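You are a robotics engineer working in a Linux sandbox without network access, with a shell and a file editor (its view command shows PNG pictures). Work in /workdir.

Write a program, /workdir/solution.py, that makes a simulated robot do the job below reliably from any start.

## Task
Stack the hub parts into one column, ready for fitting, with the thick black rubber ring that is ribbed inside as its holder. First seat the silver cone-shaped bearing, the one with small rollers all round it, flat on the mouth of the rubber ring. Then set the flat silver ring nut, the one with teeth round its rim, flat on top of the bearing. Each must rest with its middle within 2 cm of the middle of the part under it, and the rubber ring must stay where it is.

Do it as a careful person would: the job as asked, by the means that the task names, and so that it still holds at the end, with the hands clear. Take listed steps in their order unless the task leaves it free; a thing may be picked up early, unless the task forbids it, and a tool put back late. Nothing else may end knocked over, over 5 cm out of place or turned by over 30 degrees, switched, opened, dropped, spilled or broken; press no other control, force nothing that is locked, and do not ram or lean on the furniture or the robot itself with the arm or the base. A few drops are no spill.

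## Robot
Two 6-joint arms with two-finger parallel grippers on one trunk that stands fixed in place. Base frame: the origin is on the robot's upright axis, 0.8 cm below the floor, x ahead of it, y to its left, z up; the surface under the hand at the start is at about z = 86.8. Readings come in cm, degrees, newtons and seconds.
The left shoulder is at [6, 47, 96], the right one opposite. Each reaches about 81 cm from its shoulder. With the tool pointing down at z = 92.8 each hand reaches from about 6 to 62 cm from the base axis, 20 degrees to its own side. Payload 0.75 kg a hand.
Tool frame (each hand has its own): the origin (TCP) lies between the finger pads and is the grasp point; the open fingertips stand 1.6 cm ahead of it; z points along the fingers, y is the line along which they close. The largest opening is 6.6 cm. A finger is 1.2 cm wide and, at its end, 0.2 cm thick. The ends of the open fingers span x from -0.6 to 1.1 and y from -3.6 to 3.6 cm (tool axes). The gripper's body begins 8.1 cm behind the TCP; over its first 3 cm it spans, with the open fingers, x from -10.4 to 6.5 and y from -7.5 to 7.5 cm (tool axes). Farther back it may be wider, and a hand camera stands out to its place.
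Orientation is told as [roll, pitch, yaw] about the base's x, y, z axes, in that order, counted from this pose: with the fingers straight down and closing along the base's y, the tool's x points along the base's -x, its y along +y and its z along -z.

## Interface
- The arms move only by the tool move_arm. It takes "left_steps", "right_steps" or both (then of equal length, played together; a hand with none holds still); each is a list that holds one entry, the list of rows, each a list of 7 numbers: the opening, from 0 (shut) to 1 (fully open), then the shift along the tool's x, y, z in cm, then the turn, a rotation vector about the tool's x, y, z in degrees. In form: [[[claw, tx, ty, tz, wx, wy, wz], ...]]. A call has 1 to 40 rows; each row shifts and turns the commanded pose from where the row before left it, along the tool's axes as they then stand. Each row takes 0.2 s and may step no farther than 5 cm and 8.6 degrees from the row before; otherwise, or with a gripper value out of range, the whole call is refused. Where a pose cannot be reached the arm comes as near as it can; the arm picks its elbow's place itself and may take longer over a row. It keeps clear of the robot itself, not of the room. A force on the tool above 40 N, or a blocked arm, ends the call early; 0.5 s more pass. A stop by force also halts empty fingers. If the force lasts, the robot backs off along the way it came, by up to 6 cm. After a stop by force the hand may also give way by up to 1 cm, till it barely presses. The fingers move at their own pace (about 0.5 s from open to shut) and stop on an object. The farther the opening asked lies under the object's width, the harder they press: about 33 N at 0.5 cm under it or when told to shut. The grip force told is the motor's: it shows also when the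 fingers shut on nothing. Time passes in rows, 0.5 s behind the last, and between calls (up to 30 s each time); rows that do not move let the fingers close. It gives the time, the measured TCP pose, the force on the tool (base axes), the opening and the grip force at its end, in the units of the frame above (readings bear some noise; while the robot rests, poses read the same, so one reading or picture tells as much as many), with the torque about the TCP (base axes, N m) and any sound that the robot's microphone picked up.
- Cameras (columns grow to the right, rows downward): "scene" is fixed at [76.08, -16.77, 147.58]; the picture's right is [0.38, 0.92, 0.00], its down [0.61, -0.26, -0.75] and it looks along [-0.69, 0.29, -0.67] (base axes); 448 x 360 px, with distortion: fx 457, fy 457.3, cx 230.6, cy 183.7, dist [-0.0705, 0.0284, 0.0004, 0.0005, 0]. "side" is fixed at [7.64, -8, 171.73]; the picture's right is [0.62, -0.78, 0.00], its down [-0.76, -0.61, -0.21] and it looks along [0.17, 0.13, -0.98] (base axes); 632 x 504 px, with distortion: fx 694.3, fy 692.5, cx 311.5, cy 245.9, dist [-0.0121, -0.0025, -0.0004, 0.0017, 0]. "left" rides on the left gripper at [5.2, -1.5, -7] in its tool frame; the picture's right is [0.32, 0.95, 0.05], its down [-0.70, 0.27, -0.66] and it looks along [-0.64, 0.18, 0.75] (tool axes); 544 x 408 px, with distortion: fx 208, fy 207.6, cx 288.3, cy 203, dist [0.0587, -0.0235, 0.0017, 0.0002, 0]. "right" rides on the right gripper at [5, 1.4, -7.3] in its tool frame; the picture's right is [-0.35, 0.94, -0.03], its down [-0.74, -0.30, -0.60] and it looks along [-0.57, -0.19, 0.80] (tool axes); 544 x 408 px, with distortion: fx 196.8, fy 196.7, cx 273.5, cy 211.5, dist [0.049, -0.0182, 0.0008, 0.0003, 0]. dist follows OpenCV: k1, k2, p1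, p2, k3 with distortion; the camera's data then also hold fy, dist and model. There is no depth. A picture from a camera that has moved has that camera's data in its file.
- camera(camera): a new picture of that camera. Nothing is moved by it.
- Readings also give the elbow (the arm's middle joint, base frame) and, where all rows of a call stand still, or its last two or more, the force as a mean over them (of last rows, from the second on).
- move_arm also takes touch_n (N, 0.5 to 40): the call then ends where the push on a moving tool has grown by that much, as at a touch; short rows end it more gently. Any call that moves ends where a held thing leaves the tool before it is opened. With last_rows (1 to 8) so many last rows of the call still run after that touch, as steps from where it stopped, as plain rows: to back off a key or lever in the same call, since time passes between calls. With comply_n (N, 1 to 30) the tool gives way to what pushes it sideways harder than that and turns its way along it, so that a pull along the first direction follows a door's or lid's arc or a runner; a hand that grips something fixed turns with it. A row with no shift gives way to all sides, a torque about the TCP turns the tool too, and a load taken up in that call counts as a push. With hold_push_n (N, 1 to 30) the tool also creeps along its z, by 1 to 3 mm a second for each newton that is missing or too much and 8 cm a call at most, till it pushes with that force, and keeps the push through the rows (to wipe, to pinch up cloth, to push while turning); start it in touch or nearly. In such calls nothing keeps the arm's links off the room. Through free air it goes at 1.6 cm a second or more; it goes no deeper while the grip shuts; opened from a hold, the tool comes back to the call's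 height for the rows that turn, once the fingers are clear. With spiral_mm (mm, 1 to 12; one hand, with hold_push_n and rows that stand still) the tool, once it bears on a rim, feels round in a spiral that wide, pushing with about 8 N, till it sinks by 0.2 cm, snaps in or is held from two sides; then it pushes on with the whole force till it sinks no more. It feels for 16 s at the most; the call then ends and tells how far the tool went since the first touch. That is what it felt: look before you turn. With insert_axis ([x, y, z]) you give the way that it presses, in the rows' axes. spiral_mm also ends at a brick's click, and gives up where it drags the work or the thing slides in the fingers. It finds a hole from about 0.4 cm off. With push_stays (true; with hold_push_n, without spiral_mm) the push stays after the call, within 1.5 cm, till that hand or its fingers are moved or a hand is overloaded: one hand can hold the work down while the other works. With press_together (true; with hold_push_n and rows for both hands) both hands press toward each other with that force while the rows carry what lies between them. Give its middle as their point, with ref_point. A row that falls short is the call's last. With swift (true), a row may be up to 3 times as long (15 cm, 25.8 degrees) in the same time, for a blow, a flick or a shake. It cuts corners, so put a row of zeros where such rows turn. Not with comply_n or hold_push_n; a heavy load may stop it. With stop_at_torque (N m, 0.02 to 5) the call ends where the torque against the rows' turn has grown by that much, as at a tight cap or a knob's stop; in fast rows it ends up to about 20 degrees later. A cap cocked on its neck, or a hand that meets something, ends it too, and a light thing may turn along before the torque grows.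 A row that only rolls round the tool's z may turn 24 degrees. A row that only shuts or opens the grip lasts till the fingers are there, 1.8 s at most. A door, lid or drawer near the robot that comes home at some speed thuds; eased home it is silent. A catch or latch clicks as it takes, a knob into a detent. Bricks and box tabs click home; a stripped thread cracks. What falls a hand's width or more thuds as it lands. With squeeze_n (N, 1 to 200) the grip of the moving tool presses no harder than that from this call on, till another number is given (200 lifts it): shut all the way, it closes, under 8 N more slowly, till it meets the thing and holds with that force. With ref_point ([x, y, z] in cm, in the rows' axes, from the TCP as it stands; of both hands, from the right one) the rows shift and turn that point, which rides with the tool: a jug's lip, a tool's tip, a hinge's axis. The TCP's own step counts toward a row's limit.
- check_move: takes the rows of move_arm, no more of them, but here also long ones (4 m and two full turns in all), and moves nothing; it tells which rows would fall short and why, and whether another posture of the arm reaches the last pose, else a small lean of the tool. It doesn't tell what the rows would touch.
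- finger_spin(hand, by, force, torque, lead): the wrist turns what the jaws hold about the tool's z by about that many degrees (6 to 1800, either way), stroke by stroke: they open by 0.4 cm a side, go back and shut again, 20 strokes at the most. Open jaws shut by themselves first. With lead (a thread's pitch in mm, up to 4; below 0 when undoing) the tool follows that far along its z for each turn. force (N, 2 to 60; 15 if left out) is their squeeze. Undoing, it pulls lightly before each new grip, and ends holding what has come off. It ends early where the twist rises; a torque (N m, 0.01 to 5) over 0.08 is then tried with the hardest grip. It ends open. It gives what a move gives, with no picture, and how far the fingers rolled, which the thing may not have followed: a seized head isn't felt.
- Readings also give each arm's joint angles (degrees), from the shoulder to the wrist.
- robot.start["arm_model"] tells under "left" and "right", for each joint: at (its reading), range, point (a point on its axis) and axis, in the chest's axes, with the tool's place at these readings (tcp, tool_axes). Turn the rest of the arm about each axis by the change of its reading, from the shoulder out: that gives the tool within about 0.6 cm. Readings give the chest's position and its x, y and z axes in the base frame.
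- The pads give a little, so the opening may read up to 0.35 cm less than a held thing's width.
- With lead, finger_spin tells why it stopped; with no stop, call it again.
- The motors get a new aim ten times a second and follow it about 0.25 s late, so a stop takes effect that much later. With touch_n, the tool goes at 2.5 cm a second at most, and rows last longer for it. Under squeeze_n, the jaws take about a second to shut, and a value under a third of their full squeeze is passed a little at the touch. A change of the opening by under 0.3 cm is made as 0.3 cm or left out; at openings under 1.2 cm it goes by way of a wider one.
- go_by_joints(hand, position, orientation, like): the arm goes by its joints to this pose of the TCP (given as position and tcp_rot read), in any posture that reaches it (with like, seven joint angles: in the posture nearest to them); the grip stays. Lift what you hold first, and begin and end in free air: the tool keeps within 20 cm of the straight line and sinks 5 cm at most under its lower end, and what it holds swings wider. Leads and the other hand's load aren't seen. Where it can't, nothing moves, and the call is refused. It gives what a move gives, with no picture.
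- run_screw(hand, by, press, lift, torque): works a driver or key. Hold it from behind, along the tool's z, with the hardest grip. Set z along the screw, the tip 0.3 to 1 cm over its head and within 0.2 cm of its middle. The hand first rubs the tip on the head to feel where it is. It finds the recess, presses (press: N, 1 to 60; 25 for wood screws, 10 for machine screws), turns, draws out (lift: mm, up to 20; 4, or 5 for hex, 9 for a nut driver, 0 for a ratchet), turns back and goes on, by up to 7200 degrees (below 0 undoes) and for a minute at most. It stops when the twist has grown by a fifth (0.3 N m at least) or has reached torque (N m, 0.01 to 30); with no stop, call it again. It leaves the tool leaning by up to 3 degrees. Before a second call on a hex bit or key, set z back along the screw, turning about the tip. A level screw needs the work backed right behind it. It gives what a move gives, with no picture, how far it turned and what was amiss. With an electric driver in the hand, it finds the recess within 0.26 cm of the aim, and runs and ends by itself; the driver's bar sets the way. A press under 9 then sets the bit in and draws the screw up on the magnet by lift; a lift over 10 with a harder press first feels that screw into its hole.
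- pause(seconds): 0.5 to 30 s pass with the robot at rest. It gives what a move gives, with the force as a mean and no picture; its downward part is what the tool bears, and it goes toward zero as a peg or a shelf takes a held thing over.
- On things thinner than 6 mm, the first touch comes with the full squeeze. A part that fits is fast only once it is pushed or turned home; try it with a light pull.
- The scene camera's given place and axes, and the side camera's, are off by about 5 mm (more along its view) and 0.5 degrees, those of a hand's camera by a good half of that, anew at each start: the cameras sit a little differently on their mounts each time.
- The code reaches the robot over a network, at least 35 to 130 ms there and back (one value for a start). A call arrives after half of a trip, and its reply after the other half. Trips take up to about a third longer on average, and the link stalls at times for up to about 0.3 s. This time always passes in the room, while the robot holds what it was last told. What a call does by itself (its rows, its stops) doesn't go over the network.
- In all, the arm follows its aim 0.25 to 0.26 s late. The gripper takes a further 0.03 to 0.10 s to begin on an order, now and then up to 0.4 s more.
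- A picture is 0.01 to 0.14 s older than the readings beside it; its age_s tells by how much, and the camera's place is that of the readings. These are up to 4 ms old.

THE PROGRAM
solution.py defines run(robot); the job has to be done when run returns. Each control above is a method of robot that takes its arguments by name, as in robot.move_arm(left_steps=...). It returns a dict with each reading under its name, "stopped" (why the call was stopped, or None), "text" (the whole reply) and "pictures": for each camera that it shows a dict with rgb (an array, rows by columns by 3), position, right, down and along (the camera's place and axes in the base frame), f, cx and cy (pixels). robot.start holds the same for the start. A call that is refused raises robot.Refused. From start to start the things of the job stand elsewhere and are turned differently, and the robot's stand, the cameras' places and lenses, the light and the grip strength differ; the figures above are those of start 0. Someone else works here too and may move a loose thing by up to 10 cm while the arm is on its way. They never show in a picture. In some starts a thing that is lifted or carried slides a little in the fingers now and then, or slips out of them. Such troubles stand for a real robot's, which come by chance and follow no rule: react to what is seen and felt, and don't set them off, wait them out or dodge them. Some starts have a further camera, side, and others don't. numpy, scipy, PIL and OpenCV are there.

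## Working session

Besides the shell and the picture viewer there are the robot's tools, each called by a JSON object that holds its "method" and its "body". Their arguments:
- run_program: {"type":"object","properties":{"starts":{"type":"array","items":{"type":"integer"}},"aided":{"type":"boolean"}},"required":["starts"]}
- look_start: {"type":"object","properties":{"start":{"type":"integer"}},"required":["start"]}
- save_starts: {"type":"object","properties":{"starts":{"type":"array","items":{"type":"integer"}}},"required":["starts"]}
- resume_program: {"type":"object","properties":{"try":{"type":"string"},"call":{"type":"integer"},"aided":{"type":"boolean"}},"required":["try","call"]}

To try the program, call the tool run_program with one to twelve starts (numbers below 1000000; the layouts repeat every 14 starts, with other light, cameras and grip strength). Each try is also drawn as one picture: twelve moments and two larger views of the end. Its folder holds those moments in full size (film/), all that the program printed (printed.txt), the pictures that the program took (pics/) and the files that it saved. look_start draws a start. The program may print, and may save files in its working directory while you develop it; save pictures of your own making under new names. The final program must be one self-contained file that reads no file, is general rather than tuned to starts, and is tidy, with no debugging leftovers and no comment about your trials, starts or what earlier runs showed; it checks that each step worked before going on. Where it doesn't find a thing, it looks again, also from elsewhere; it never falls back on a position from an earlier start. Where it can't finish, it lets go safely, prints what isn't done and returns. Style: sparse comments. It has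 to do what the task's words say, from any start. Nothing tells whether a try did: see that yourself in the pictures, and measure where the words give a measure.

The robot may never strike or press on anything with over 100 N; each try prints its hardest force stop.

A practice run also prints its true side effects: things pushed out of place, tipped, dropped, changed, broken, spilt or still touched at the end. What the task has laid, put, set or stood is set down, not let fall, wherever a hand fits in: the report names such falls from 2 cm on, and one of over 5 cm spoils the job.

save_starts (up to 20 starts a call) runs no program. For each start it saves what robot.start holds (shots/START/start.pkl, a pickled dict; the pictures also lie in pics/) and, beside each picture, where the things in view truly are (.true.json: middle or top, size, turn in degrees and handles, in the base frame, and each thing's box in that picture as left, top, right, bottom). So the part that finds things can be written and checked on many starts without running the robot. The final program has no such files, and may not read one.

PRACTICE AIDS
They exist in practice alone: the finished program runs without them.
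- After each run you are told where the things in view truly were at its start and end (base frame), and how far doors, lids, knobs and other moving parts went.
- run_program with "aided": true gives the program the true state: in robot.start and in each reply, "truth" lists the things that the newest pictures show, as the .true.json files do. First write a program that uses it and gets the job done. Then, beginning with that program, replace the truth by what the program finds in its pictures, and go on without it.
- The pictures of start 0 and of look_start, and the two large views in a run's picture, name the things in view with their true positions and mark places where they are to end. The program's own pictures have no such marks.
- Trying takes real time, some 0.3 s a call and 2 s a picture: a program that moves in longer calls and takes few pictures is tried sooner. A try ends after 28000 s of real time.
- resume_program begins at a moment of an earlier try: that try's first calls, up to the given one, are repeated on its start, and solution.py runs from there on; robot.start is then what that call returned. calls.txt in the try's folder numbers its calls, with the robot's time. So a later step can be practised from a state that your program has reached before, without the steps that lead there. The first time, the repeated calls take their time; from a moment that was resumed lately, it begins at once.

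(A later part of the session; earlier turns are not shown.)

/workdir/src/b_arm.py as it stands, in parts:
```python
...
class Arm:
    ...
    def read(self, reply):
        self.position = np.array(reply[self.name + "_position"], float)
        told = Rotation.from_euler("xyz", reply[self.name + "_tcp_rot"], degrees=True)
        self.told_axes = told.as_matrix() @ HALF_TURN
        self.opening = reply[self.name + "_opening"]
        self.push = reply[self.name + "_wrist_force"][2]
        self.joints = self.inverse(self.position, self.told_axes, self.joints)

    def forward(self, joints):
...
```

```bash
cd /workdir && ls && cat build.sh && wc -l src/*.py && cat src/a_vision.py
```

```text
__pycache__
build.sh
dev
pics
runs
shots
solution.py
src
start0
#!/bin/bash
# build.sh dev [extra] | final
cd /workdir
if [ "$1" = final ]; then cat src/a_vision.py src/b_arm.py src/c_job.py | grep -v '# DBG$' > solution.py
else cat src/a_vision.py src/b_arm.py src/c_job.py src/z_debug.py $2 > solution.py; fi
cat src/a_vision.py src/b_arm.py src/c_job.py | grep -v '# DBG$' > dev/sol.py
python3 -m py_compile solution.py && wc -l solution.py
  351 src/a_vision.py
  199 src/b_arm.py
  320 src/c_job.py
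   50 src/z_debug.py
  920 total
"""Stack the taper bearing on the rubber ring, then the toothed ring nut on the bearing.

Lengths are in cm and angles in degrees, in the robot's base frame unless noted.
"""
from dataclasses import dataclass, field, replace

import cv2
import numpy as np
from scipy.ndimage import maximum_filter
from scipy.optimize import least_squares
from scipy.spatial.transform import Rotation

UP = np.array([0.0, 0.0, 1.0])
FLAT = np.array([1.0, 1.0, 0.0])
HALF_TURN = np.diag([-1.0, 1.0, -1.0])
TIP_Z = 1.68
# A finger's outline as the hand camera sees it (tool axes, y counted from its pad).
FINGER_EDGES = np.array([
    [[1.505, 1.245, TIP_Z - 2.5], [0.98, 0.207, TIP_Z]],
    [[0.98, 0.0, TIP_Z], [0.015, 0.0, TIP_Z]],
    [[0.015, 0.0, TIP_Z], [-0.84, 0.225, TIP_Z - 2.5]],
])


def unit(v):
    return v / np.maximum(np.linalg.norm(v, axis=-1, keepdims=True), 1e-9)


def turn(vector):
    return Rotation.from_rotvec(vector, degrees=True).as_matrix()


def turn_vector(matrix):
    return Rotation.from_matrix(matrix).as_rotvec(degrees=True)


def angle_between(a, b):
    return np.degrees(np.arccos(np.clip(unit(a) @ unit(b), -1, 1)))


def turn_onto(a, b):
    return turn(unit(np.cross(a, b)) * angle_between(a, b))


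def apart(a, b):
    return np.linalg.norm((a - b)[..., :2], axis=-1)


def spokes(count, shift=0.0):
    angles = (np.arange(count) + shift) * 2 * np.pi / count
    return np.column_stack([np.cos(angles), np.sin(angles), np.zeros(count)])


@dataclass(frozen=True)
class Shape:
    """A turned part; its corners are (radius, height) pairs, from the wide face on."""
    name: str
    outer: tuple
    bore: tuple
    radius: float
    band: tuple = ()
    repeats: tuple = ()
    teeth: int = 0

    @property
    def height(self):
        return self.outer[-1][1]


RING = Shape("rubber ring", ((3.55, 0.0), (3.55, 2.8)), ((2.0, 0.0), (2.05, 2.8)), 3.55)
BEARING = Shape("bearing", ((2.25, 0.175), (1.93, 1.335), (1.595, 1.48)), ((1.21, 0.175), (1.295, 1.48)),
                2.27, band=(2.1, 0.7), repeats=(18, 19))
NUT = Shape("ring nut", ((2.0, 0.02), (2.04, 0.26), (1.56, 1.13)), ((1.21, 0.1), (1.29, 1.13)),
            2.2, band=(2.1, 0.1), repeats=(16,), teeth=16)


@dataclass(eq=False)
class Part:
    shape: Shape
    face: np.ndarray
    axes: np.ndarray = field(default_factory=lambda: np.eye(3))
    score: float = 0.0

    @classmethod
    def lying(cls, shape, foot, flipped=False):
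        if flipped:
            return cls(shape, foot + shape.height * UP, HALF_TURN)
        return cls(shape, np.array(foot, float))

    @property
    def flipped(self):
        return self.axes[2, 2] < 0

    @property
    def upward(self):
        return -self.axes[:, 2] if self.flipped else self.axes[:, 2]

    @property
    def middle(self):
        return self.face + self.axes[:, 2] * self.shape.height / 2

    @property
    def foot(self):
        return self.middle - self.upward * self.shape.height / 2

    @property
    def top(self):
        return self.middle + self.upward * self.shape.height / 2

    def moved(self, shift, rotation=np.eye(3)):
        return replace(self, face=rotation @ self.face + shift, axes=rotation @ self.axes)

    def blocks(self, points, rays, margin):
        """Tell for each ray from its point whether it meets the part, grown by the margin."""
        start, way = (points - self.face) @ self.axes, rays @ self.axes
        radii, heights = np.transpose(self.shape.outer)
        levels = np.linspace(0, self.shape.height, 9)
        along = (levels - start[:, 2:]) / np.where(abs(way[:, 2:]) < 1e-6, 1e-6, way[:, 2:])
        off_axis = np.linalg.norm(start[:, None, :2] + along[..., None] * way[:, None, :2], axis=2)
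        ahead = along > -1e-6
        past_bore = ahead & (off_axis > self.shape.bore[1][0] - margin)
        within = ahead & (off_axis < np.interp(levels, heights, radii) + margin)
        return past_bore.any(1) & within.any(1)

    def outline(self, eye, count):
        """Give the edge points in sight, the way to their bright side, and which lie against the background."""
        shape, local_eye = self.shape, (eye - self.face) @ self.axes
        steps = np.diff(shape.outer, axis=0)
        faces = np.vstack([[0, -1], unit(steps[:, ::-1] * [1, -1]), [0, 1]])
        edges = []

        def circle(radius, height, ways):
            points = radius * ways + height * UP
            rays = unit(local_eye - points)
            return points, np.column_stack([(rays * ways).sum(1), rays[:, 2]])

        for i, corner in enumerate(shape.outer):
            is_top = i == len(shape.outer) - 1
            ways = spokes(shape.teeth, 0.5) if shape.teeth and not is_top else spokes(count)
            points, sight = circle(*corner, ways)
            below, above = sight @ faces[i], sight @ faces[i + 1]
            if is_top and local_eye[2] > 0 and shape is not RING:
                edges.append((points, -ways, False, below > 0.15))
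            else:
                edges.append((points, ways, True, (below > 0) != (above > 0)))
        for i, corner in enumerate(shape.bore):
            ways = spokes(count)
            points, sight = circle(*corner, ways)
            if (i == 0) == (local_eye[2] > 0):
                edges.append((points, -ways, True, sight[:, 0] < -0.03))
            elif shape is not RING:
                edges.append((points, ways, False, sight[:, 0] < -0.08))
        if shape.teeth:
            ways = spokes(shape.teeth)
            points, sight = circle(shape.radius, 0.0, ways)
            points[:, 2] = shape.outer[1][1] * (sight[:, 0] * sight[:, 1] < 0)
            edges.append((points, ways, True, np.ones(shape.teeth, bool)))

        points = np.vstack([e[0][e[3]] for e in edges]) @ self.axes.T + self.face
        bright = np.vstack([e[1][e[3]] for e in edges]) @ self.axes.T
        contour = np.concatenate([np.full(e[3].sum(), e[2]) for e in edges])
        seen = ~self.blocks(points, eye - points, -0.03)
        return points[seen], bright[seen], contour[seen]


class View:
    """An undistorted grey picture with its camera's place."""

    def __init__(self, picture):
        self.eye = np.array(picture["position"], float)
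        u, _, v = np.linalg.svd([picture["right"], picture["down"], picture["along"]])
        self.axes = (u @ v).T
        self.focus = np.array([picture["f"], picture.get("fy", picture["f"])])
        self.centre = np.array([picture["cx"], picture["cy"]])
        lens = np.array([[self.focus[0], 0, self.centre[0]], [0, self.focus[1], self.centre[1]], [0, 0, 1]])
        grey = np.asarray(picture["rgb"], np.float32).mean(2)
        maps = cv2.initUndistortRectifyMap(lens, np.array(picture.get("dist", np.zeros(5)), float), None, lens,
                                           grey.shape[::-1], cv2.CV_32FC1)
        grey = cv2.remap(grey, *maps, cv2.INTER_CUBIC, borderMode=cv2.BORDER_REPLICATE)
        self.grey = np.maximum(cv2.GaussianBlur(grey, (0, 0), 0.6), 0) + 5
        self.clear = cv2.remap(np.ones(grey.shape, np.uint8), *maps, cv2.INTER_NEAREST)

    def project(self, points):
        local = (points - self.eye) @ self.axes
        return local[..., :2] / np.maximum(local[..., 2:], 0.1) * self.focus + self.centre

    def scale(self, point):
        return self.focus[0] / max((point - self.eye) @ self.axes[:, 2], 3.0)

    def read(self, pixels):
        return cv2.remap(self.grey, pixels.astype(np.float32), None, cv2.INTER_LINEAR,
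                         borderMode=cv2.BORDER_REPLICATE)

    def shows(self, pixels):
        return cv2.remap(self.clear, pixels.astype(np.float32), None, cv2.INTER_NEAREST) > 0

    def edges(self, points, tangents, bright, reach, signed=True):
        """Seek edges across the given ones; give their pixels, normals, offsets and strengths."""
        pixels = self.project(points)
        normals = unit(self.project(points + 0.01 * tangents) - pixels)[:, ::-1] * [-1, 1]
        normals *= np.sign(((self.project(points + 0.01 * bright) - pixels) * normals).sum(1, keepdims=True))
        across = np.arange(-np.ceil(reach) - 1, np.ceil(reach) + 1.01, 0.5)
        profile = self.read(pixels[:, None] + across[:, None] * normals[:, None])
        slope, across = profile[:, 2:] - profile[:, :-2], across[1:-1]
        slope = np.where(np.reshape(signed, (-1, 1)), slope, abs(slope))
        best = 1 + np.argmax((slope * np.exp(-0.5 * (across / reach) ** 2))[:, 1:-1], axis=1)
        before, peak, after = (slope[np.arange(len(best)), best + k] for k in (-1, 0, 1))
        bend = np.minimum(before - 2 * peak + after, -1e-6)
        offsets = across[best] + np.clip(0.25 * (before - after) / bend, -0.5, 0.5)
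        return pixels + offsets[:, None] * normals, normals, offsets, peak / profile.max(1)


def visible_outline(view, part, others, count):
    """Give the part's edge points that no other part hides, and for which of them the bright side is sure."""
    points, bright, contour = part.outline(view.eye, count)
    seen, sure = np.ones(len(points), bool), np.ones(len(points), bool)
    rays = unit(view.eye - points)
    for other in others:
        if other.middle[2] > part.middle[2] - 0.5:
            seen &= ~other.blocks(points, rays, 0.25)
        sure &= ~(contour & other.blocks(points, -rays, 0.1))
    return points[seen], bright[seen], contour[seen], sure[seen]


def contrast(view, part, shifts, others=(), width=0.25, count=24):
    """Rate how well the picture matches the part's outline at each of the shifts."""
    points, bright, contour, sure = visible_outline(view, part, others, count)
    if len(points) < 8:
        return np.zeros(len(shifts))
    step = bright * np.where(contour, width, min(width, 0.15))[:, None]
    light, dark = (view.project(points + side * step + shifts[:, None]) for side in (1, -1))
    match = np.tanh(np.log(view.read(light) / view.read(dark)) / (0.7 if part.shape is RING else 0.2))
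    weights = view.shows(light) * view.shows(dark) * np.where(contour | (width < 0.2), 1.0, 0.3)
    total = (np.where(sure, match, 0.7 * abs(match)) * weights).sum(1)
    return total / np.maximum(weights.sum(1), 0.7 * contour.sum() + 1)


def grid(*spans):
    return np.stack(np.meshgrid(*spans, indexing="ij"), axis=-1)


def search(view, part, span, others=()):
    """Shift the part level, within the span, to where it matches best."""
    for reach, step, width in ((span, 0.2, 0.25), (min(span, 0.4), 0.07, 0.12)):
        side = np.arange(-reach, reach + 1e-6, step)
        shifts = grid(side, side, [0.0]).reshape(-1, 3)
        part = part.moved(shifts[np.argmax(contrast(view, part, shifts, others, width, 36))])
    return part


def ripple(view, part, repeats):
    """Give the complex depth of the pattern that repeats so often round the part's near side."""
    ways = spokes(240)
    radius, height = part.shape.band
    points = (radius * ways + height * UP) @ part.axes.T + part.face
    pixels = view.project(points)[None]
    facing = (ways @ part.axes.T * unit(view.eye - points)).sum(1)
    weights = np.clip(facing + 0.3, 0, 0.4) * view.shows(pixels)[0] + 1e-9
    shade = np.log(view.read(pixels)[0])
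    shade -= np.mean([np.roll(shade, k) for k in range(-7, 8)], axis=0)
    return 2 * np.average(shade * (ways[:, 0] + 1j * ways[:, 1]) ** repeats, weights=weights)


def fit(view, part, others=(), rise=1.0, tilt=0.01):
    """Fit the part to the picture's edges; rise and tilt tell how far its height and lie are in doubt."""
    first, scale = part, view.scale(part.middle)
    for width in (0.25, 0.18, 0.12, 0.1, 0.08, 0.15):
        if part.shape.teeth:
            phase = np.angle(-ripple(view, part, part.shape.teeth), deg=True) / part.shape.teeth
            part = replace(part, axes=part.axes @ turn(phase * UP))
        points, bright, _, sure = visible_outline(view, part, others, 48)
        seen = view.shows(view.project(points)[None])[0] if len(points) else np.zeros(0, bool)
        if seen.sum() < 14:
            return replace(first, score=0.0)
        points, bright = points[seen], bright[seen]
        pixels, normals, offsets, strengths = view.edges(
            points, np.cross(part.upward, bright), bright, max(1.2, width * scale), sure[seen])
        if width == 0.15:
            hits = (abs(offsets) < max(0.6, 0.07 * scale)) * np.clip(strengths / 0.05, 0, 1)
            return replace(part, score=hits.sum() / max(len(hits), 0.6 * len(seen)))
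        weights = np.clip(strengths / 0.1, 0, 1) / 0.3

        def misfit(x):
            rotation = turn([x[3], x[4], 0])
            shifted = (points - part.face) @ rotation.T + part.face + x[:3]
            gaps = ((view.project(shifted) - pixels) * normals).sum(1) * weights
            leaning = np.degrees(rotation @ part.upward - first.upward)[:2] / tilt
            return np.r_[gaps / (1 + gaps ** 2 / 4) ** 0.3, leaning, (part.face[2] + x[2] - first.face[2]) / rise]

        x = least_squares(misfit, np.zeros(5), method="lm", max_nfev=60).x
        part = replace(part, face=part.face + x[:3], axes=turn([x[3], x[4], 0]) @ part.axes)


def bare_share(view, centres, radii):
    """Give the share of the circles round each centre that looks like bare, light bench."""
    offsets = np.vstack([radius * spokes(36) for radius in radii])
    pixels = view.project(centres[:, None] + offsets)
    shade = view.read(pixels)
    bench = np.maximum(np.percentile(shade, 75, axis=1, keepdims=True), 0.6 * np.percentile(view.grey, 92))
    return ((shade > 0.78 * bench) & view.shows(pixels)).mean(1)


def scan(view, shape, level, flipped=False):
    """Give the likeliest places of such a part on the bench, each fitted and scored."""
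    step, tile = 0.4, 15
    places = grid(np.arange(16, 70, step), np.arange(-54, 54, step), [level])[:, :, 0]
    scores = np.zeros(places.shape[:2])
    for i in range(0, scores.shape[0], tile):
        for j in range(0, scores.shape[1], tile):
            block = places[i:i + tile, j:j + tile]
            if view.shows(view.project(block)).any():
                middle = block.mean((0, 1))
                rating = contrast(view, Part.lying(shape, middle, flipped), block.reshape(-1, 3) - middle, width=0.3)
                scores[i:i + tile, j:j + tile] = rating.reshape(block.shape[:2])
    peaks = (scores == maximum_filter(scores, 9)) & (scores > 0.3)
    if not peaks.any():
        return []
    places = places[peaks]
    order = np.argsort(-scores[peaks] - bare_share(view, places, [shape.radius + shape.height]))
    return [fit(view, search(view, Part.lying(shape, place, flipped), 0.4)) for place in places[order[:5]]]


def marks(view, part):
    """Give how plainly the rollers or teeth that tell this kind of part show."""
    return np.linalg.norm([ripple(view, part, repeats) for repeats in part.shape.repeats])


def finger_edges(opening):
    edges = FINGER_EDGES + [0, opening / 2, 0]
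    return np.array([edges, edges * [1, -1, 1]])


def camera_error(view, opening):
    """Find from the fingers how far a hand camera, given in tool axes, sits off its place; also rate the match."""
    ends = finger_edges(opening).reshape(-1, 2, 3)
    spans = ends[:, 1] - ends[:, 0]
    points = (ends[:, :1] + np.linspace(0.15, 0.85, 8)[:, None] * spans[:, None]).reshape(-1, 3)
    tangents = np.repeat(unit(spans), 8, axis=0)
    bright = unit(np.cross(points - view.eye, tangents)) * np.sign(points[:, 1:2])
    side = np.arange(-0.6, 0.61, 0.12)
    shifts = grid(side, side, side).reshape(-1, 1, 3)
    light, dark = (view.read(view.project(points + gap * bright + shifts)) for gap in (0.12, -0.12))
    shift = shifts[np.argmax(np.tanh(np.log(light / dark)).mean(1) - 0.05 * (shifts ** 2).sum((1, 2))), 0]
    for reach in (4, 2, 1.5):
        pixels, normals, offsets, strengths = view.edges(points + shift, tangents, bright, reach)
        strong = strengths > 0.15
        shift = least_squares(lambda x: np.r_[((view.project(points + x) - pixels) * normals).sum(1) * strong, x],
                              shift, loss="cauchy", f_scale=0.5).x
    return -shift, np.mean(strong & (abs(offsets) < 0.7))
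```

```bash
cd /workdir && cat src/b_arm.py && cat src/z_debug.py
```

```text
class Setback(Exception):
    """A step did not work out; the job is taken up again from what is then seen."""


class Arm:
    """One arm, driven so that the play of its joints and the true tilt of its hand are made up for."""

    # How far each joint's command leads it when it turns down and up; refined as the arm moves.
    PLAY = np.array([[-0.2, 0.2], [-1.7, 0.4], [-0.9, 0.15], [-0.2, 0.2], [-0.3, 0.3], [-0.25, 0.25]])
    LEAST_TURN = np.array([0.1, 0.3, 0.15, 0.2, 0.2, 0.3])
    WIDEST = 6.6
    SQUEEZE = 20

    def __init__(self, robot, name):
        self.robot, self.name = robot, name
        start = robot.start
        model = start["arm_model"][name]
        chest, chest_axes = np.array(start["chest position"]), np.array(start["chest axes"])
        moving = [i for i, (low, high) in enumerate(model["range"]) if high > low]
        self.joints = self.zero = np.array(model["at"])[moving]
        self.pivots = np.array(model["point"])[moving] @ chest_axes + chest
        self.hinges = unit(np.array(model["axis"])[moving] @ chest_axes)
        self.zero_tcp = np.array(model["tcp"]) @ chest_axes + chest
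        self.zero_axes = turn(turn_vector((np.array(model["tool_axes"]) @ chest_axes).T))
        self.shoulder, elbow, wrist = self.pivots[[1, 2, 4]]
        self.length = np.linalg.norm(elbow - self.shoulder) + np.linalg.norm(wrist - elbow)
        self.hand_length = np.linalg.norm(self.zero_tcp - wrist)
        self.play, self.heading = self.PLAY.copy(), np.zeros(6)
        self.skew, self.eye_error, self.eye_match = np.zeros(3), np.zeros(3), 0.6
        self.claw, self.holding, self.parked = 1.0, False, False
        self.read(start)
        self.command = self.forward(self.joints + self.play.mean(1))[:2]

    def read(self, reply):
        self.position = np.array(reply[self.name + "_position"], float)
        told = Rotation.from_euler("xyz", reply[self.name + "_tcp_rot"], degrees=True)
        self.told_axes = told.as_matrix() @ HALF_TURN
        self.opening = reply[self.name + "_opening"]
        self.push = reply[self.name + "_wrist_force"][2]
        self.joints = self.inverse(self.position, self.told_axes, self.joints)

    def forward(self, joints):
        rotation, shift, hinges, pivots = np.eye(3), np.zeros(3), [], []
        for hinge, pivot, step in zip(self.hinges, self.pivots, turn(self.hinges * (joints - self.zero)[:, None])):
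            hinges.append(rotation @ hinge)
            pivots.append(rotation @ pivot + shift)
            rotation, shift = rotation @ step, shift + rotation @ (pivot - step @ pivot)
        position = rotation @ self.zero_tcp + shift
        jacobian = np.hstack([np.radians(np.cross(hinges, position - pivots)), hinges]).T
        return position, rotation @ self.zero_axes, jacobian

    def inverse(self, position, axes, joints):
        for _ in range(30):
            at, at_axes, jacobian = self.forward(joints)
            miss = np.r_[position - at, turn_vector(axes @ at_axes.T)]
            if abs(miss).max() < 1e-3:
                break
            step = np.linalg.solve(jacobian.T @ jacobian + 1e-5 * np.eye(6), jacobian.T @ miss)
            joints = joints + step / max(1.0, abs(step).max() / 10)
        return joints

    def bearing_to(self, point):
        way = point - self.shoulder
        return np.degrees(np.arctan2(way[1], way[0]))

    def tilt_error(self, position):
        return turn(turn(self.bearing_to(position) * UP) @ self.skew)

    @property
    def axes(self):
        return self.tilt_error(self.position) @ self.told_axes

    @property
    def tips(self):
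        return self.position + self.grip_offset(self.axes)

    @staticmethod
    def grip_offset(axes):
        """Give the way from the TCP to where the middle of a part belongs, level with the fingers' lowest corner."""
        lean = -np.degrees(np.arcsin(axes[2, 0]))
        offset = axes @ [0.5 + 0.35 * np.clip(lean / 25, -1, 1), 0, TIP_Z]
        offset[2] = (FINGER_EDGES[1] @ axes[2]).min()
        return offset

    def attitude(self, point, lean, swivel=0.0):
        return turn((self.bearing_to(point) + swivel) * UP) @ turn([0, -lean, 0]) @ HALF_TURN

    def wrist_way(self, point, axes):
        return point - self.grip_offset(axes) - self.hand_length * axes[:, 2] - self.shoulder

    def lean_for(self, point, swivel=0.0):
        """Give the least outward lean that keeps the elbow well bent; a straight arm reads friction as force."""
        for lean in range(42):
            stretch = np.linalg.norm(self.wrist_way(point + 2.5 * UP, self.attitude(point, lean, swivel)))
            if stretch < self.length * np.interp(lean, [10, 30], [0.915, 0.945]):
                return lean
        return 90

    def within_reach(self, point, axes):
        way = self.wrist_way(point, axes)
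        excess = np.linalg.norm(way[:2]) - np.sqrt(max((0.945 * self.length) ** 2 - way[2] ** 2, 0))
        return point - unit(way * FLAT) * max(excess, 0)

    def level_by(self, part, share):
        """Refine the hand's tilt from a part that lies flat; give the part as it is then seen."""
        before = self.tilt_error(self.position)
        mend = turn(share * turn_vector(turn_onto(part.upward, UP)))
        self.skew = turn(-self.bearing_to(self.position) * UP) @ turn_vector(mend @ before)
        return part.moved(self.position - mend @ self.position, mend)

    def look(self, picture=None):
        view = View(picture or self.robot.camera(camera=self.name)["pictures"][self.name])
        view.eye, view.axes = (view.eye - self.position) @ self.told_axes, self.told_axes.T @ view.axes
        if self.eye_match < 0.95 and self.opening > self.WIDEST - 0.1:
            error, match = camera_error(view, self.opening)
            note('eye', self.name, error, round(match, 2))  # DBG
            if match > self.eye_match:
                self.eye_error, self.eye_match = error, match
        view.eye = view.eye + self.eye_error
        for edges in finger_edges(self.opening):
            corners = view.project(edges.reshape(-1, 3))
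            corners[[0, -1]] += 600 * unit(corners[[0, -1]] - corners[[1, -2]])
            wedge = [np.round(corners).astype(np.int32)]
            cv2.fillPoly(view.clear, wedge, 0)
            cv2.polylines(view.clear, wedge, True, 0, 7)
        view.eye, view.axes = self.position + self.axes @ view.eye, self.axes @ view.axes
        return view

    def send(self, poses):
        rows = []
        for position, axes in poses:
            at, at_axes = self.command
            spin = turn_vector(at_axes.T @ axes)
            count = int(max(np.linalg.norm(position - at) / 4.8, np.linalg.norm(spin) / 8.3)) + 1
            for k in range(count):
                shift = (position - at) @ (at_axes @ turn(spin * k / count))
                rows.append([float(x) for x in (self.claw, *shift / count, *spin / count)])
            self.command = position, axes
        self.parked = False
        for first in range(0, len(rows), 40):
            reply = self.robot.move_arm(**{self.name + "_steps": [rows[first:first + 40]]}, squeeze_n=self.SQUEEZE)
            self.read(reply)
            lost = self.holding and self.opening < 2.5
            self.holding &= not lost
            if reply["stopped"]:
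                self.command, self.heading = (self.position, self.told_axes), np.zeros(6)
            if lost or reply["stopped"]:
                raise Setback("the part left the fingers" if lost else reply["stopped"])

    def lead(self):
        return self.play.mean(1) + self.heading * np.diff(self.play)[:, 0] / 2

    def go(self, tips, axes, pace=2.0, free=True):
        """Take the fingertips straight to a point; in free air, learn the joints' play from where they end."""
        start, spin = self.position, turn_vector(axes @ self.axes.T)
        shift = self.within_reach(tips, axes) - self.grip_offset(axes) - start
        count = int(max(np.linalg.norm(shift) / pace, np.linalg.norm(spin) / 6)) + 1
        before = goal = rest = self.joints
        poses = []
        for share in np.arange(1, count + 1) / count:
            position = start + share * shift
            goal = self.inverse(position, self.tilt_error(position).T @ turn(share * spin) @ self.axes, goal)
            if free:
                self.heading = np.where(abs(goal - rest) > self.LEAST_TURN, np.sign(goal - rest), self.heading)
            rest = np.where((goal - rest) * self.heading > 0, goal, rest)
            poses.append(self.forward(goal + self.lead())[:2])
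        self.send(poses + poses[-1:])
        if free:
            far = abs(goal - before) > 6
            own_side = self.heading[:, None] == [-1, 1]
            self.play += 0.7 * ((goal - self.joints) * (rest == goal))[:, None] * np.maximum(own_side, 0.7 * far[:, None])
        note(' go', self.name[0], self.tips, 'err', (self.position - start - shift) @ turn(self.bearing_to(start) * UP), 'dq', goal - self.joints, ''.join('-0+'[int(h) + 1] for h in self.heading), self.push, self.opening)  # DBG

    def grip(self, width):
        self.claw = width / self.WIDEST
        self.send([self.command] * 3)

    def touch_down(self, tips, axes, depth):
        """Sink in small steps till the hand stalls, at most the depth past the point, and take the push off."""
        height, least_lag, free_push = self.tips[2], 0.0, self.push
        touched = False
        while not touched and height > tips[2] - depth:
            before, height = self.tips[2], height - 0.16
            self.go(np.r_[tips[:2], height], axes, free=False)
            lag = self.tips[2] - height
            least_lag = min(least_lag, lag)
            if before - self.tips[2] > 0.07:
                least_lag, free_push = max(least_lag, lag - 0.1), self.push
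            else:
                touched = lag - least_lag > (0.2 if self.push > free_push + 2.5 else 0.42)
        self.heading = np.zeros(6)
        self.send([self.forward(self.joints + self.lead())[:2]])
        return touched

    def rise(self, height):
        if self.tips[2] < height - 0.3:
            self.go(np.r_[self.tips[:2], height], self.axes, pace=1.2)




import pickle as _pickle, traceback as _tb
np.set_printoptions(precision=2, suppress=True, linewidth=200)
_F = open('out.txt', 'w')
_NAMES = {'ribbed rubber ring': RING, 'taper roller bearing': BEARING, 'toothed ring nut': NUT}
_T, _N = {}, [0]


def _fmt(x):
    if isinstance(x, Part):
        s = f'<{x.shape.name} {x.foot} tilt {np.degrees(x.upward[:2]).round(1)} sc {x.score:.2f}'
        if x.shape in _T:
            s += f' d {(x.middle - _T[x.shape]["centre"]).round(2)} t{_T[x.shape]["tilt"]}'
        return s + '>'
    return str(x)


def note(*a):
    print(_N[0], ' '.join(' '.join(map(_fmt, a)).split()).replace('[ ', '['), file=_F, flush=True)


class _Spy:
    def __init__(s, r):
        s.r, s.start, s.Refused = r, r.start, r.Refused

    def __getattr__(s, n):
        def call(**k):
            q = getattr(s.r, n)(**k)
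            _N[0] += 1
            if n == 'camera':
                _T.update({_NAMES[t['name']]: t for t in q.get('truth', []) if t['name'] in _NAMES})
            else:
                f = max(np.linalg.norm(q[h + '_wrist_force']) for h in ('left', 'right'))
                extra = [l for l in q['text'].split('\n') if 'sound' in l or 'heard' in l]
                if f > 30 or q['stopped'] or extra:
                    note('!!', round(f, 1), q['stopped'], extra)
            return q
        return call


_run = run


def run(robot):
    try:
        _run(_Spy(robot))
    except Exception:
        note(_tb.format_exc())
        raise
```

```bash
cd /workdir && cat src/c_job.py
```

```text
class Job:
    FIRST_LEVEL = 86.3
    EASY_LEAN = 16
    SURE = 0.6

    def __init__(self, robot):
        self.robot = robot
        self.arms = [Arm(robot, "left"), Arm(robot, "right")]
        self.fixed = [name for name in robot.start["pictures"] if name not in ("left", "right")]
        self.level = self.FIRST_LEVEL
        self.views = []
        self.stack = []
        self.misses = 0

    def travel(self, arm, point, axes):
        for other in self.arms:
            if other is not arm:
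                self.park(other)
        arm.rise(min(point[2], self.level + 9))
        arm.go(point, axes, pace=3.5)

    def park(self, arm):
        if not arm.parked:
            point = np.array([arm.shoulder[0] + 27, 0.78 * arm.shoulder[1], self.level + 19])
            arm.rise(self.level + 9)
            arm.go(point, arm.attitude(point, 0), pace=3.5)
            arm.parked = True

    def hover(self, arm, point, axes, height=8.0):
        self.travel(arm, point + height * (UP + 0.4 * axes[:, 0] * FLAT), axes)
        return arm.look()

    def nearest_arm(self, point):
        return min(self.arms, key=lambda arm: (arm.lean_for(point), arm.parked, apart(point, arm.shoulder)))

    def photograph(self):
        self.views = [View(self.robot.camera(camera=name)["pictures"][name]) for name in self.fixed]
        self.views += [arm.look() for arm in self.arms]

    def outlooks(self):
        """Renew the pictures step by step: as things stand, with the hands aside, then from over the bench."""
        yield
        self.photograph()
        yield
        for arm in self.arms:
            self.park(arm)
        self.photograph()
        yield
        for ahead, aside in ((36, 10), (48, 22), (28, 22)):
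            for arm in self.arms:
                point = np.array([ahead, aside * np.sign(arm.shoulder[1]), self.level + 17])
                self.travel(arm, point, arm.attitude(point, 20))
                self.views = [arm.look()]
                yield

    def leads(self, shape):
        """Give the places where the pictures suggest such a part, best first."""
        sightings = [part for view in self.views for flipped in {False, shape is not RING}
                     for part in scan(view, shape, self.level, flipped) if part.score > 0.42]
        support = [sum(other.score ** 4 for other in sightings if apart(part.middle, other.middle) < 3.5)
                   + part.score for part in sightings]
        note('leads', shape.name, *[(sightings[i].foot.round(1).tolist(), round(float(sightings[i].score), 2)) for i in np.argsort(support)[::-1]])  # DBG
        return [sightings[i].foot for i in np.argsort(support)[::-1]]

    def recognise(self, view, shape, spot, span=3.5, others=()):
        """Give the part near the spot if a close picture shows that it is of this kind."""
        kinds = [(RING, False)] if shape is RING else [(s, f) for s in (BEARING, NUT) for f in (False, True)]
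        rated = []
        for kind, flipped in kinds:
            part = fit(view, search(view, Part.lying(kind, spot, flipped), span, others), others, tilt=3.0)
            rated.append((part.score + min(marks(view, part), 0.15), part))
            note('  rec', kind.name, flipped, part, round(marks(view, part), 3))  # DBG
        part = max(rated, key=lambda entry: entry[0])[1]
        if shape is RING:
            plain = contrast(view, part, np.zeros((1, 3)), others)[0] > 0.45 and part.score > 0.45
        else:
            plain = marks(view, part) > 0.025 and part.score > self.SURE
        return part if plain and part.shape is shape else None

    def find(self, shape):
        """Go over the likely places till a hand's camera shows the part on the bench."""
        tried = [part.middle for part in self.stack[:1]]
        for _ in self.outlooks():
            spots = [spot for spot in self.leads(shape) if self.nearest_arm(spot).lean_for(spot) < 90]
            for _ in range(2):
                spots = [spot for spot in spots if all(apart(spot, old) > 3 for old in tried)]
                if not spots:
                    break
                spot = np.r_[spots[0][:2], self.level]
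                tried.append(spot)
                arm = self.nearest_arm(spot)
                part = self.recognise(self.hover(arm, spot, arm.attitude(spot, arm.lean_for(spot))), shape, spot)
                if part:
                    part = arm.level_by(part, 1.0) if angle_between(part.upward, UP) < 9 else part
                    self.level = part.foot[2]
                    return part
        raise Setback(f"the {shape.name} is nowhere to be seen")

    def clearance(self, point, axes):
        """Give the room between the stack and the open hand with its fingertips at the point."""
        hand = [[x, side * (3.5 + 0.42 * back), TIP_Z - back] for side in (1, -1)
                for back in np.arange(6.0) for x in (1.0 + 0.2 * back, -0.35 * back)]
        hand += [[7.0, y, -5.5] for y in (-3.0, 0.0, 3.0)]
        hand = np.array(hand) @ axes.T + point - Arm.grip_offset(axes)
        return min(np.maximum(apart(hand, part.middle) - part.shape.radius, hand[:, 2] - part.top[2]).min()
                   for part in self.stack)

    def approach(self, arm, part, lean):
        """Choose the lean and the swivel with which the hand takes the part."""
        liked = (0, 0, 30, -30, 60, -60)[self.misses % 6]
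        options = []
        for swivel in range(-90, 91, 10):
            needed = max(lean, arm.lean_for(part.foot, swivel))
            axes = arm.attitude(part.foot, needed, swivel)
            cramped = max(0.0, 1.0 - self.clearance(part.foot, axes))
            askew = max(0.0, abs(angle_between(axes[:, 1], part.upward) - 90) - 4)
            options.append((needed + 40 * cramped + 3 * askew + 0.2 * abs(swivel - liked), needed, swivel))
        return min(options)[1:]

    def follow(self, arm, part, others=(), **doubt):
        view = arm.look()
        found = max((fit(view, guess, others, **doubt) for guess in (part, search(view, part, 1.6, others))),
                    key=lambda fitted: fitted.score)
        note('follow', found)  # DBG
        if found.score < self.SURE:
            raise Setback(f"the {part.shape.name} is no longer where it was")
        return found

    def pick(self, arm, part, lean):
        """Grip the part by its rim and lift it off; give it in tool axes."""
        lean, swivel = self.approach(arm, part, lean)
        note('PICK', arm.name, part, lean, swivel)  # DBG
        if lean == 90:
            raise Setback(f"the {part.shape.name} is out of reach")
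        axes = arm.attitude(part.foot, lean, swivel)
        flat = angle_between(part.upward, UP) < 9
        if apart(arm.tips, part.foot) > 8 or angle_between(arm.axes[:, 0], axes[:, 0]) > 15:
            part = search(self.hover(arm, part.foot, axes), part, 3.0, self.stack)
        heights = (5.0, 3.0, 1.6)
        for _ in range(3):
            for height in heights:
                arm.go(part.foot + height * UP, axes)
                part = self.follow(arm, part, self.stack, tilt=3.0)
                if flat:
                    part = arm.level_by(part, 0.7)
            arm.go(part.foot + 0.7 * UP, axes)
            arm.touch_down(part.foot, axes, 0.6)
            part = self.follow(arm, part, self.stack, tilt=3.0)
            along, across, _ = abs(((part.foot - arm.tips) * FLAT) @ axes)
            note('touched', ((part.foot - arm.tips) * FLAT) @ axes, round(arm.tips[2] - part.foot[2], 2), 'skew', arm.skew)  # DBG
            if arm.tips[2] > part.foot[2] + 0.6:
                raise Setback(f"the fingers do not get down beside the {part.shape.name}")
            if along < 0.22 and across < 0.5:
                break
            heights = (2.2, 1.4)
        arm.grip(0.0)
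        note('gripped', arm.opening)  # DBG
        if abs(arm.opening - 2 * part.shape.radius) > 0.7:
            raise Setback(f"the fingers missed the {part.shape.name}")
        arm.holding = True
        held = part.moved(-arm.axes.T @ arm.position, arm.axes.T)
        held = held.moved([0, -held.middle[1], 0])
        arm.rise(arm.tips[2] + 1.5)
        return self.in_hand(arm, arm.look(), held)

    def in_hand(self, arm, view, held):
        """See how the part now sits between the fingers; give it in tool axes."""
        part = held.moved(arm.position, arm.axes)
        guesses = (part, search(view, part, 1.0, self.stack))
        seen = max((fit(view, guess, self.stack, rise=0.1, tilt=3.0) for guess in guesses), key=lambda p: p.score)
        note('in hand', seen, 'tool', (seen.foot - arm.position) @ arm.axes, np.degrees(seen.upward @ arm.axes)[:2])  # DBG
        return seen.moved(-arm.axes.T @ arm.position, arm.axes.T) if seen.score > 0.5 else held

    def carry(self, arm, goal, lean):
        """Carry the part low over the bench, and higher near the stack, to above the goal."""
        start, ring = arm.tips, self.stack[0].middle
        low, high = self.level + 2.8, self.stack[-1].top[2] + 1.8
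        path = np.linspace(start, goal, 40)
        near = np.flatnonzero(apart(path, ring) < 8.5)
        legs = [(goal, high if len(near) else low)]
        if len(near) and apart(path[near[0]], start) > 2:
            legs.insert(0, (path[near[0] - 1], low))
        for point, height in legs:
            arm.rise(height)
            arm.go(np.r_[point[:2], height], arm.attitude(point, lean))

    def track_stack(self, view, others, span):
        """Shift the stack to where the picture shows the ring."""
        ring = self.stack[0]
        guesses = (ring, search(view, ring, span, others))
        seen = max((fit(view, guess, others + [part.moved(guess.face - ring.face) for part in self.stack[1:]], rise=0.3)
                    for guess in guesses), key=lambda part: part.score)
        note('ring', seen)  # DBG
        if seen.score > 0.45:
            self.stack = [part.moved(seen.face - ring.face) for part in self.stack]
        return seen.score > 0.45

    def set_down(self, arm, held, spot=None):
        """Set the part on the stack, or on the bench at the spot, and let go."""
        goal = self.stack[-1].top if spot is None else spot
        level_lean = np.degrees(np.arctan2(*-held.moved(0, arm.axes).upward @ arm.axes[:, [0, 2]]))
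        lean = np.clip(level_lean, min(arm.lean_for(goal), 40) - 4, 42)
        note('SET', goal, lean, level_lean)  # DBG
        self.carry(arm, goal, lean)
        axes = arm.attitude(goal, lean)
        height = 1.8
        for _ in range(7):
            if spot is None:
                view = arm.look()
                held = self.in_hand(arm, view, held)
                if not self.track_stack(view, [held.moved(arm.position, arm.axes)], 2.4):
                    raise Setback("the rubber ring is no longer where it was")
                goal = self.stack[-1].top
            part = held.moved(-arm.grip_offset(axes), axes)
            droop = part.shape.radius * np.linalg.norm(part.upward[:2]) - part.foot[2]
            tips = goal - part.foot * FLAT + max(droop, 0) * UP
            if apart(arm.tips, tips) < 0.35:
                if height < 1.5:
                    break
                height = 1.2
            arm.go(tips + height * UP, axes)
        arm.go(tips + 0.6 * UP, axes)
        if not arm.touch_down(tips, axes, 1.2):
            raise Setback(f"nothing bears the {held.shape.name}")
        note('set at', arm.tips - tips)  # DBG
        self.let_go(arm)

    def let_go(self, arm):
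        arm.holding = False
        arm.grip(min(arm.opening + 1.6, arm.WIDEST))
        arm.rise(arm.tips[2] + 2.5)
        arm.grip(arm.WIDEST)

    def free_spot(self, arm, lean, near):
        """Choose a bare place on the bench that this arm reaches and that suits the arm for the stack."""
        spots = grid(np.arange(24, 52, 2.0), np.arange(-30, 31, 2.0), [self.level]).reshape(-1, 3)
        bare = np.max([bare_share(view, spots, [1, 2, 3, 4, 5]) for view in self.views], axis=0) > 0.99
        spots = spots[bare & (apart(spots, self.stack[0].middle) > 10.5)]
        if not len(spots):
            raise Setback("no bare place on the bench is seen")
        stacker = self.nearest_arm(self.stack[-1].top)
        return min(spots, key=lambda spot: 10 * max(arm.lean_for(spot) - lean, 0) + stacker.lean_for(spot)
                   + 0.3 * apart(spot, near))

    def bring(self, part):
        """Take the part to the stack, or first to a better place on the bench; tell whether it went on the stack."""
        top = self.stack[-1].top
        leans = {arm: max(arm.lean_for(part.foot), arm.lean_for(top)) for arm in self.arms}
        arm = min(self.arms, key=lambda a: (leans[a], a.parked))
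        direct = leans[arm] <= max(self.EASY_LEAN, self.nearest_arm(top).lean_for(top) + 3)
        if not direct:
            arm = self.nearest_arm(part.foot)
        lean = leans[arm] if direct else max(arm.lean_for(part.foot), 8)
        held = self.pick(arm, part, lean)
        direct = direct and angle_between(held.moved(0, arm.axes).upward, UP) < 10
        self.set_down(arm, held, None if direct else self.free_spot(arm, lean, part.foot))
        return direct

    def inspect_stack(self):
        """Look at the stack from above and keep the parts that sit well; give the first that does not."""
        ring = self.stack[0]
        arm = self.nearest_arm(ring.top)
        view = self.hover(arm, ring.top + UP, arm.attitude(ring.top, arm.lean_for(ring.top)), 7.0)
        if not self.track_stack(view, [], 3.0):
            self.stack = []
            raise Setback("the rubber ring is no longer where it was")
        self.stack = self.stack[:1]
        ring = self.stack[0]
        nut = self.recognise(view, NUT, ring.top + BEARING.height * UP, 2.0, [ring, Part.lying(BEARING, ring.top)])
        if nut:
            others = [ring, nut]
            bearing = fit(view, search(view, Part.lying(BEARING, ring.top), 1.0, others), others, rise=0.1, tilt=1.0)
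        else:
            bearing = self.recognise(view, BEARING, ring.top, 2.0, [ring])
        for part in (bearing, nut):
            note('INSPECT', part, part and part.foot - self.stack[-1].top)  # DBG
            if not part or apart(part.foot, self.stack[-1].top) > 1.0 or angle_between(part.upward, UP) > 7:
                return part
            self.stack.append(part)

    def step(self):
        if not self.stack:
            self.stack = [self.find(RING)]
        shape = (BEARING, NUT)[len(self.stack) - 1]
        if self.bring(self.find(shape)):
            self.inspect_stack()
        self.photograph()

    def recover(self):
        for arm in self.arms:
            if arm.holding:
                arm.touch_down(np.r_[arm.tips[:2], self.level], arm.axes, 1.0)
            if arm.opening < 0.4:
                arm.rise(arm.tips[2] + 3)
            if arm.claw < 1:
                self.let_go(arm)
            self.park(arm)
        self.photograph()

    def work(self):
        pictures = self.robot.start["pictures"]
        self.views = [View(pictures[name]) for name in self.fixed] + [arm.look(pictures[arm.name]) for arm in self.arms]
        for _ in range(8):
            try:
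                self.step()
            except Setback as setback:
                print("Setback:", setback)
                note('SETBACK', setback)  # DBG
                self.misses += 1
                self.recover()
                if self.stack:
                    self.inspect_stack()
            if len(self.stack) == 3:
                break
        for arm in self.arms:
            self.park(arm)


def run(robot):
    Job(robot).work()
```

```bash
cd /workdir && python3 - <<'E'
import re
p='src/b_arm.py'; s=open(p).read()
s=s.replace("self.command = self.forward(self.joints + self.play.mean(1))[:2]","self.command = self.forward(self.joints + 0.5 * self.play.mean(1))[:2]")
open(p,'w').write(s)
E
./build.sh dev
```

```text
920 solution.py
```

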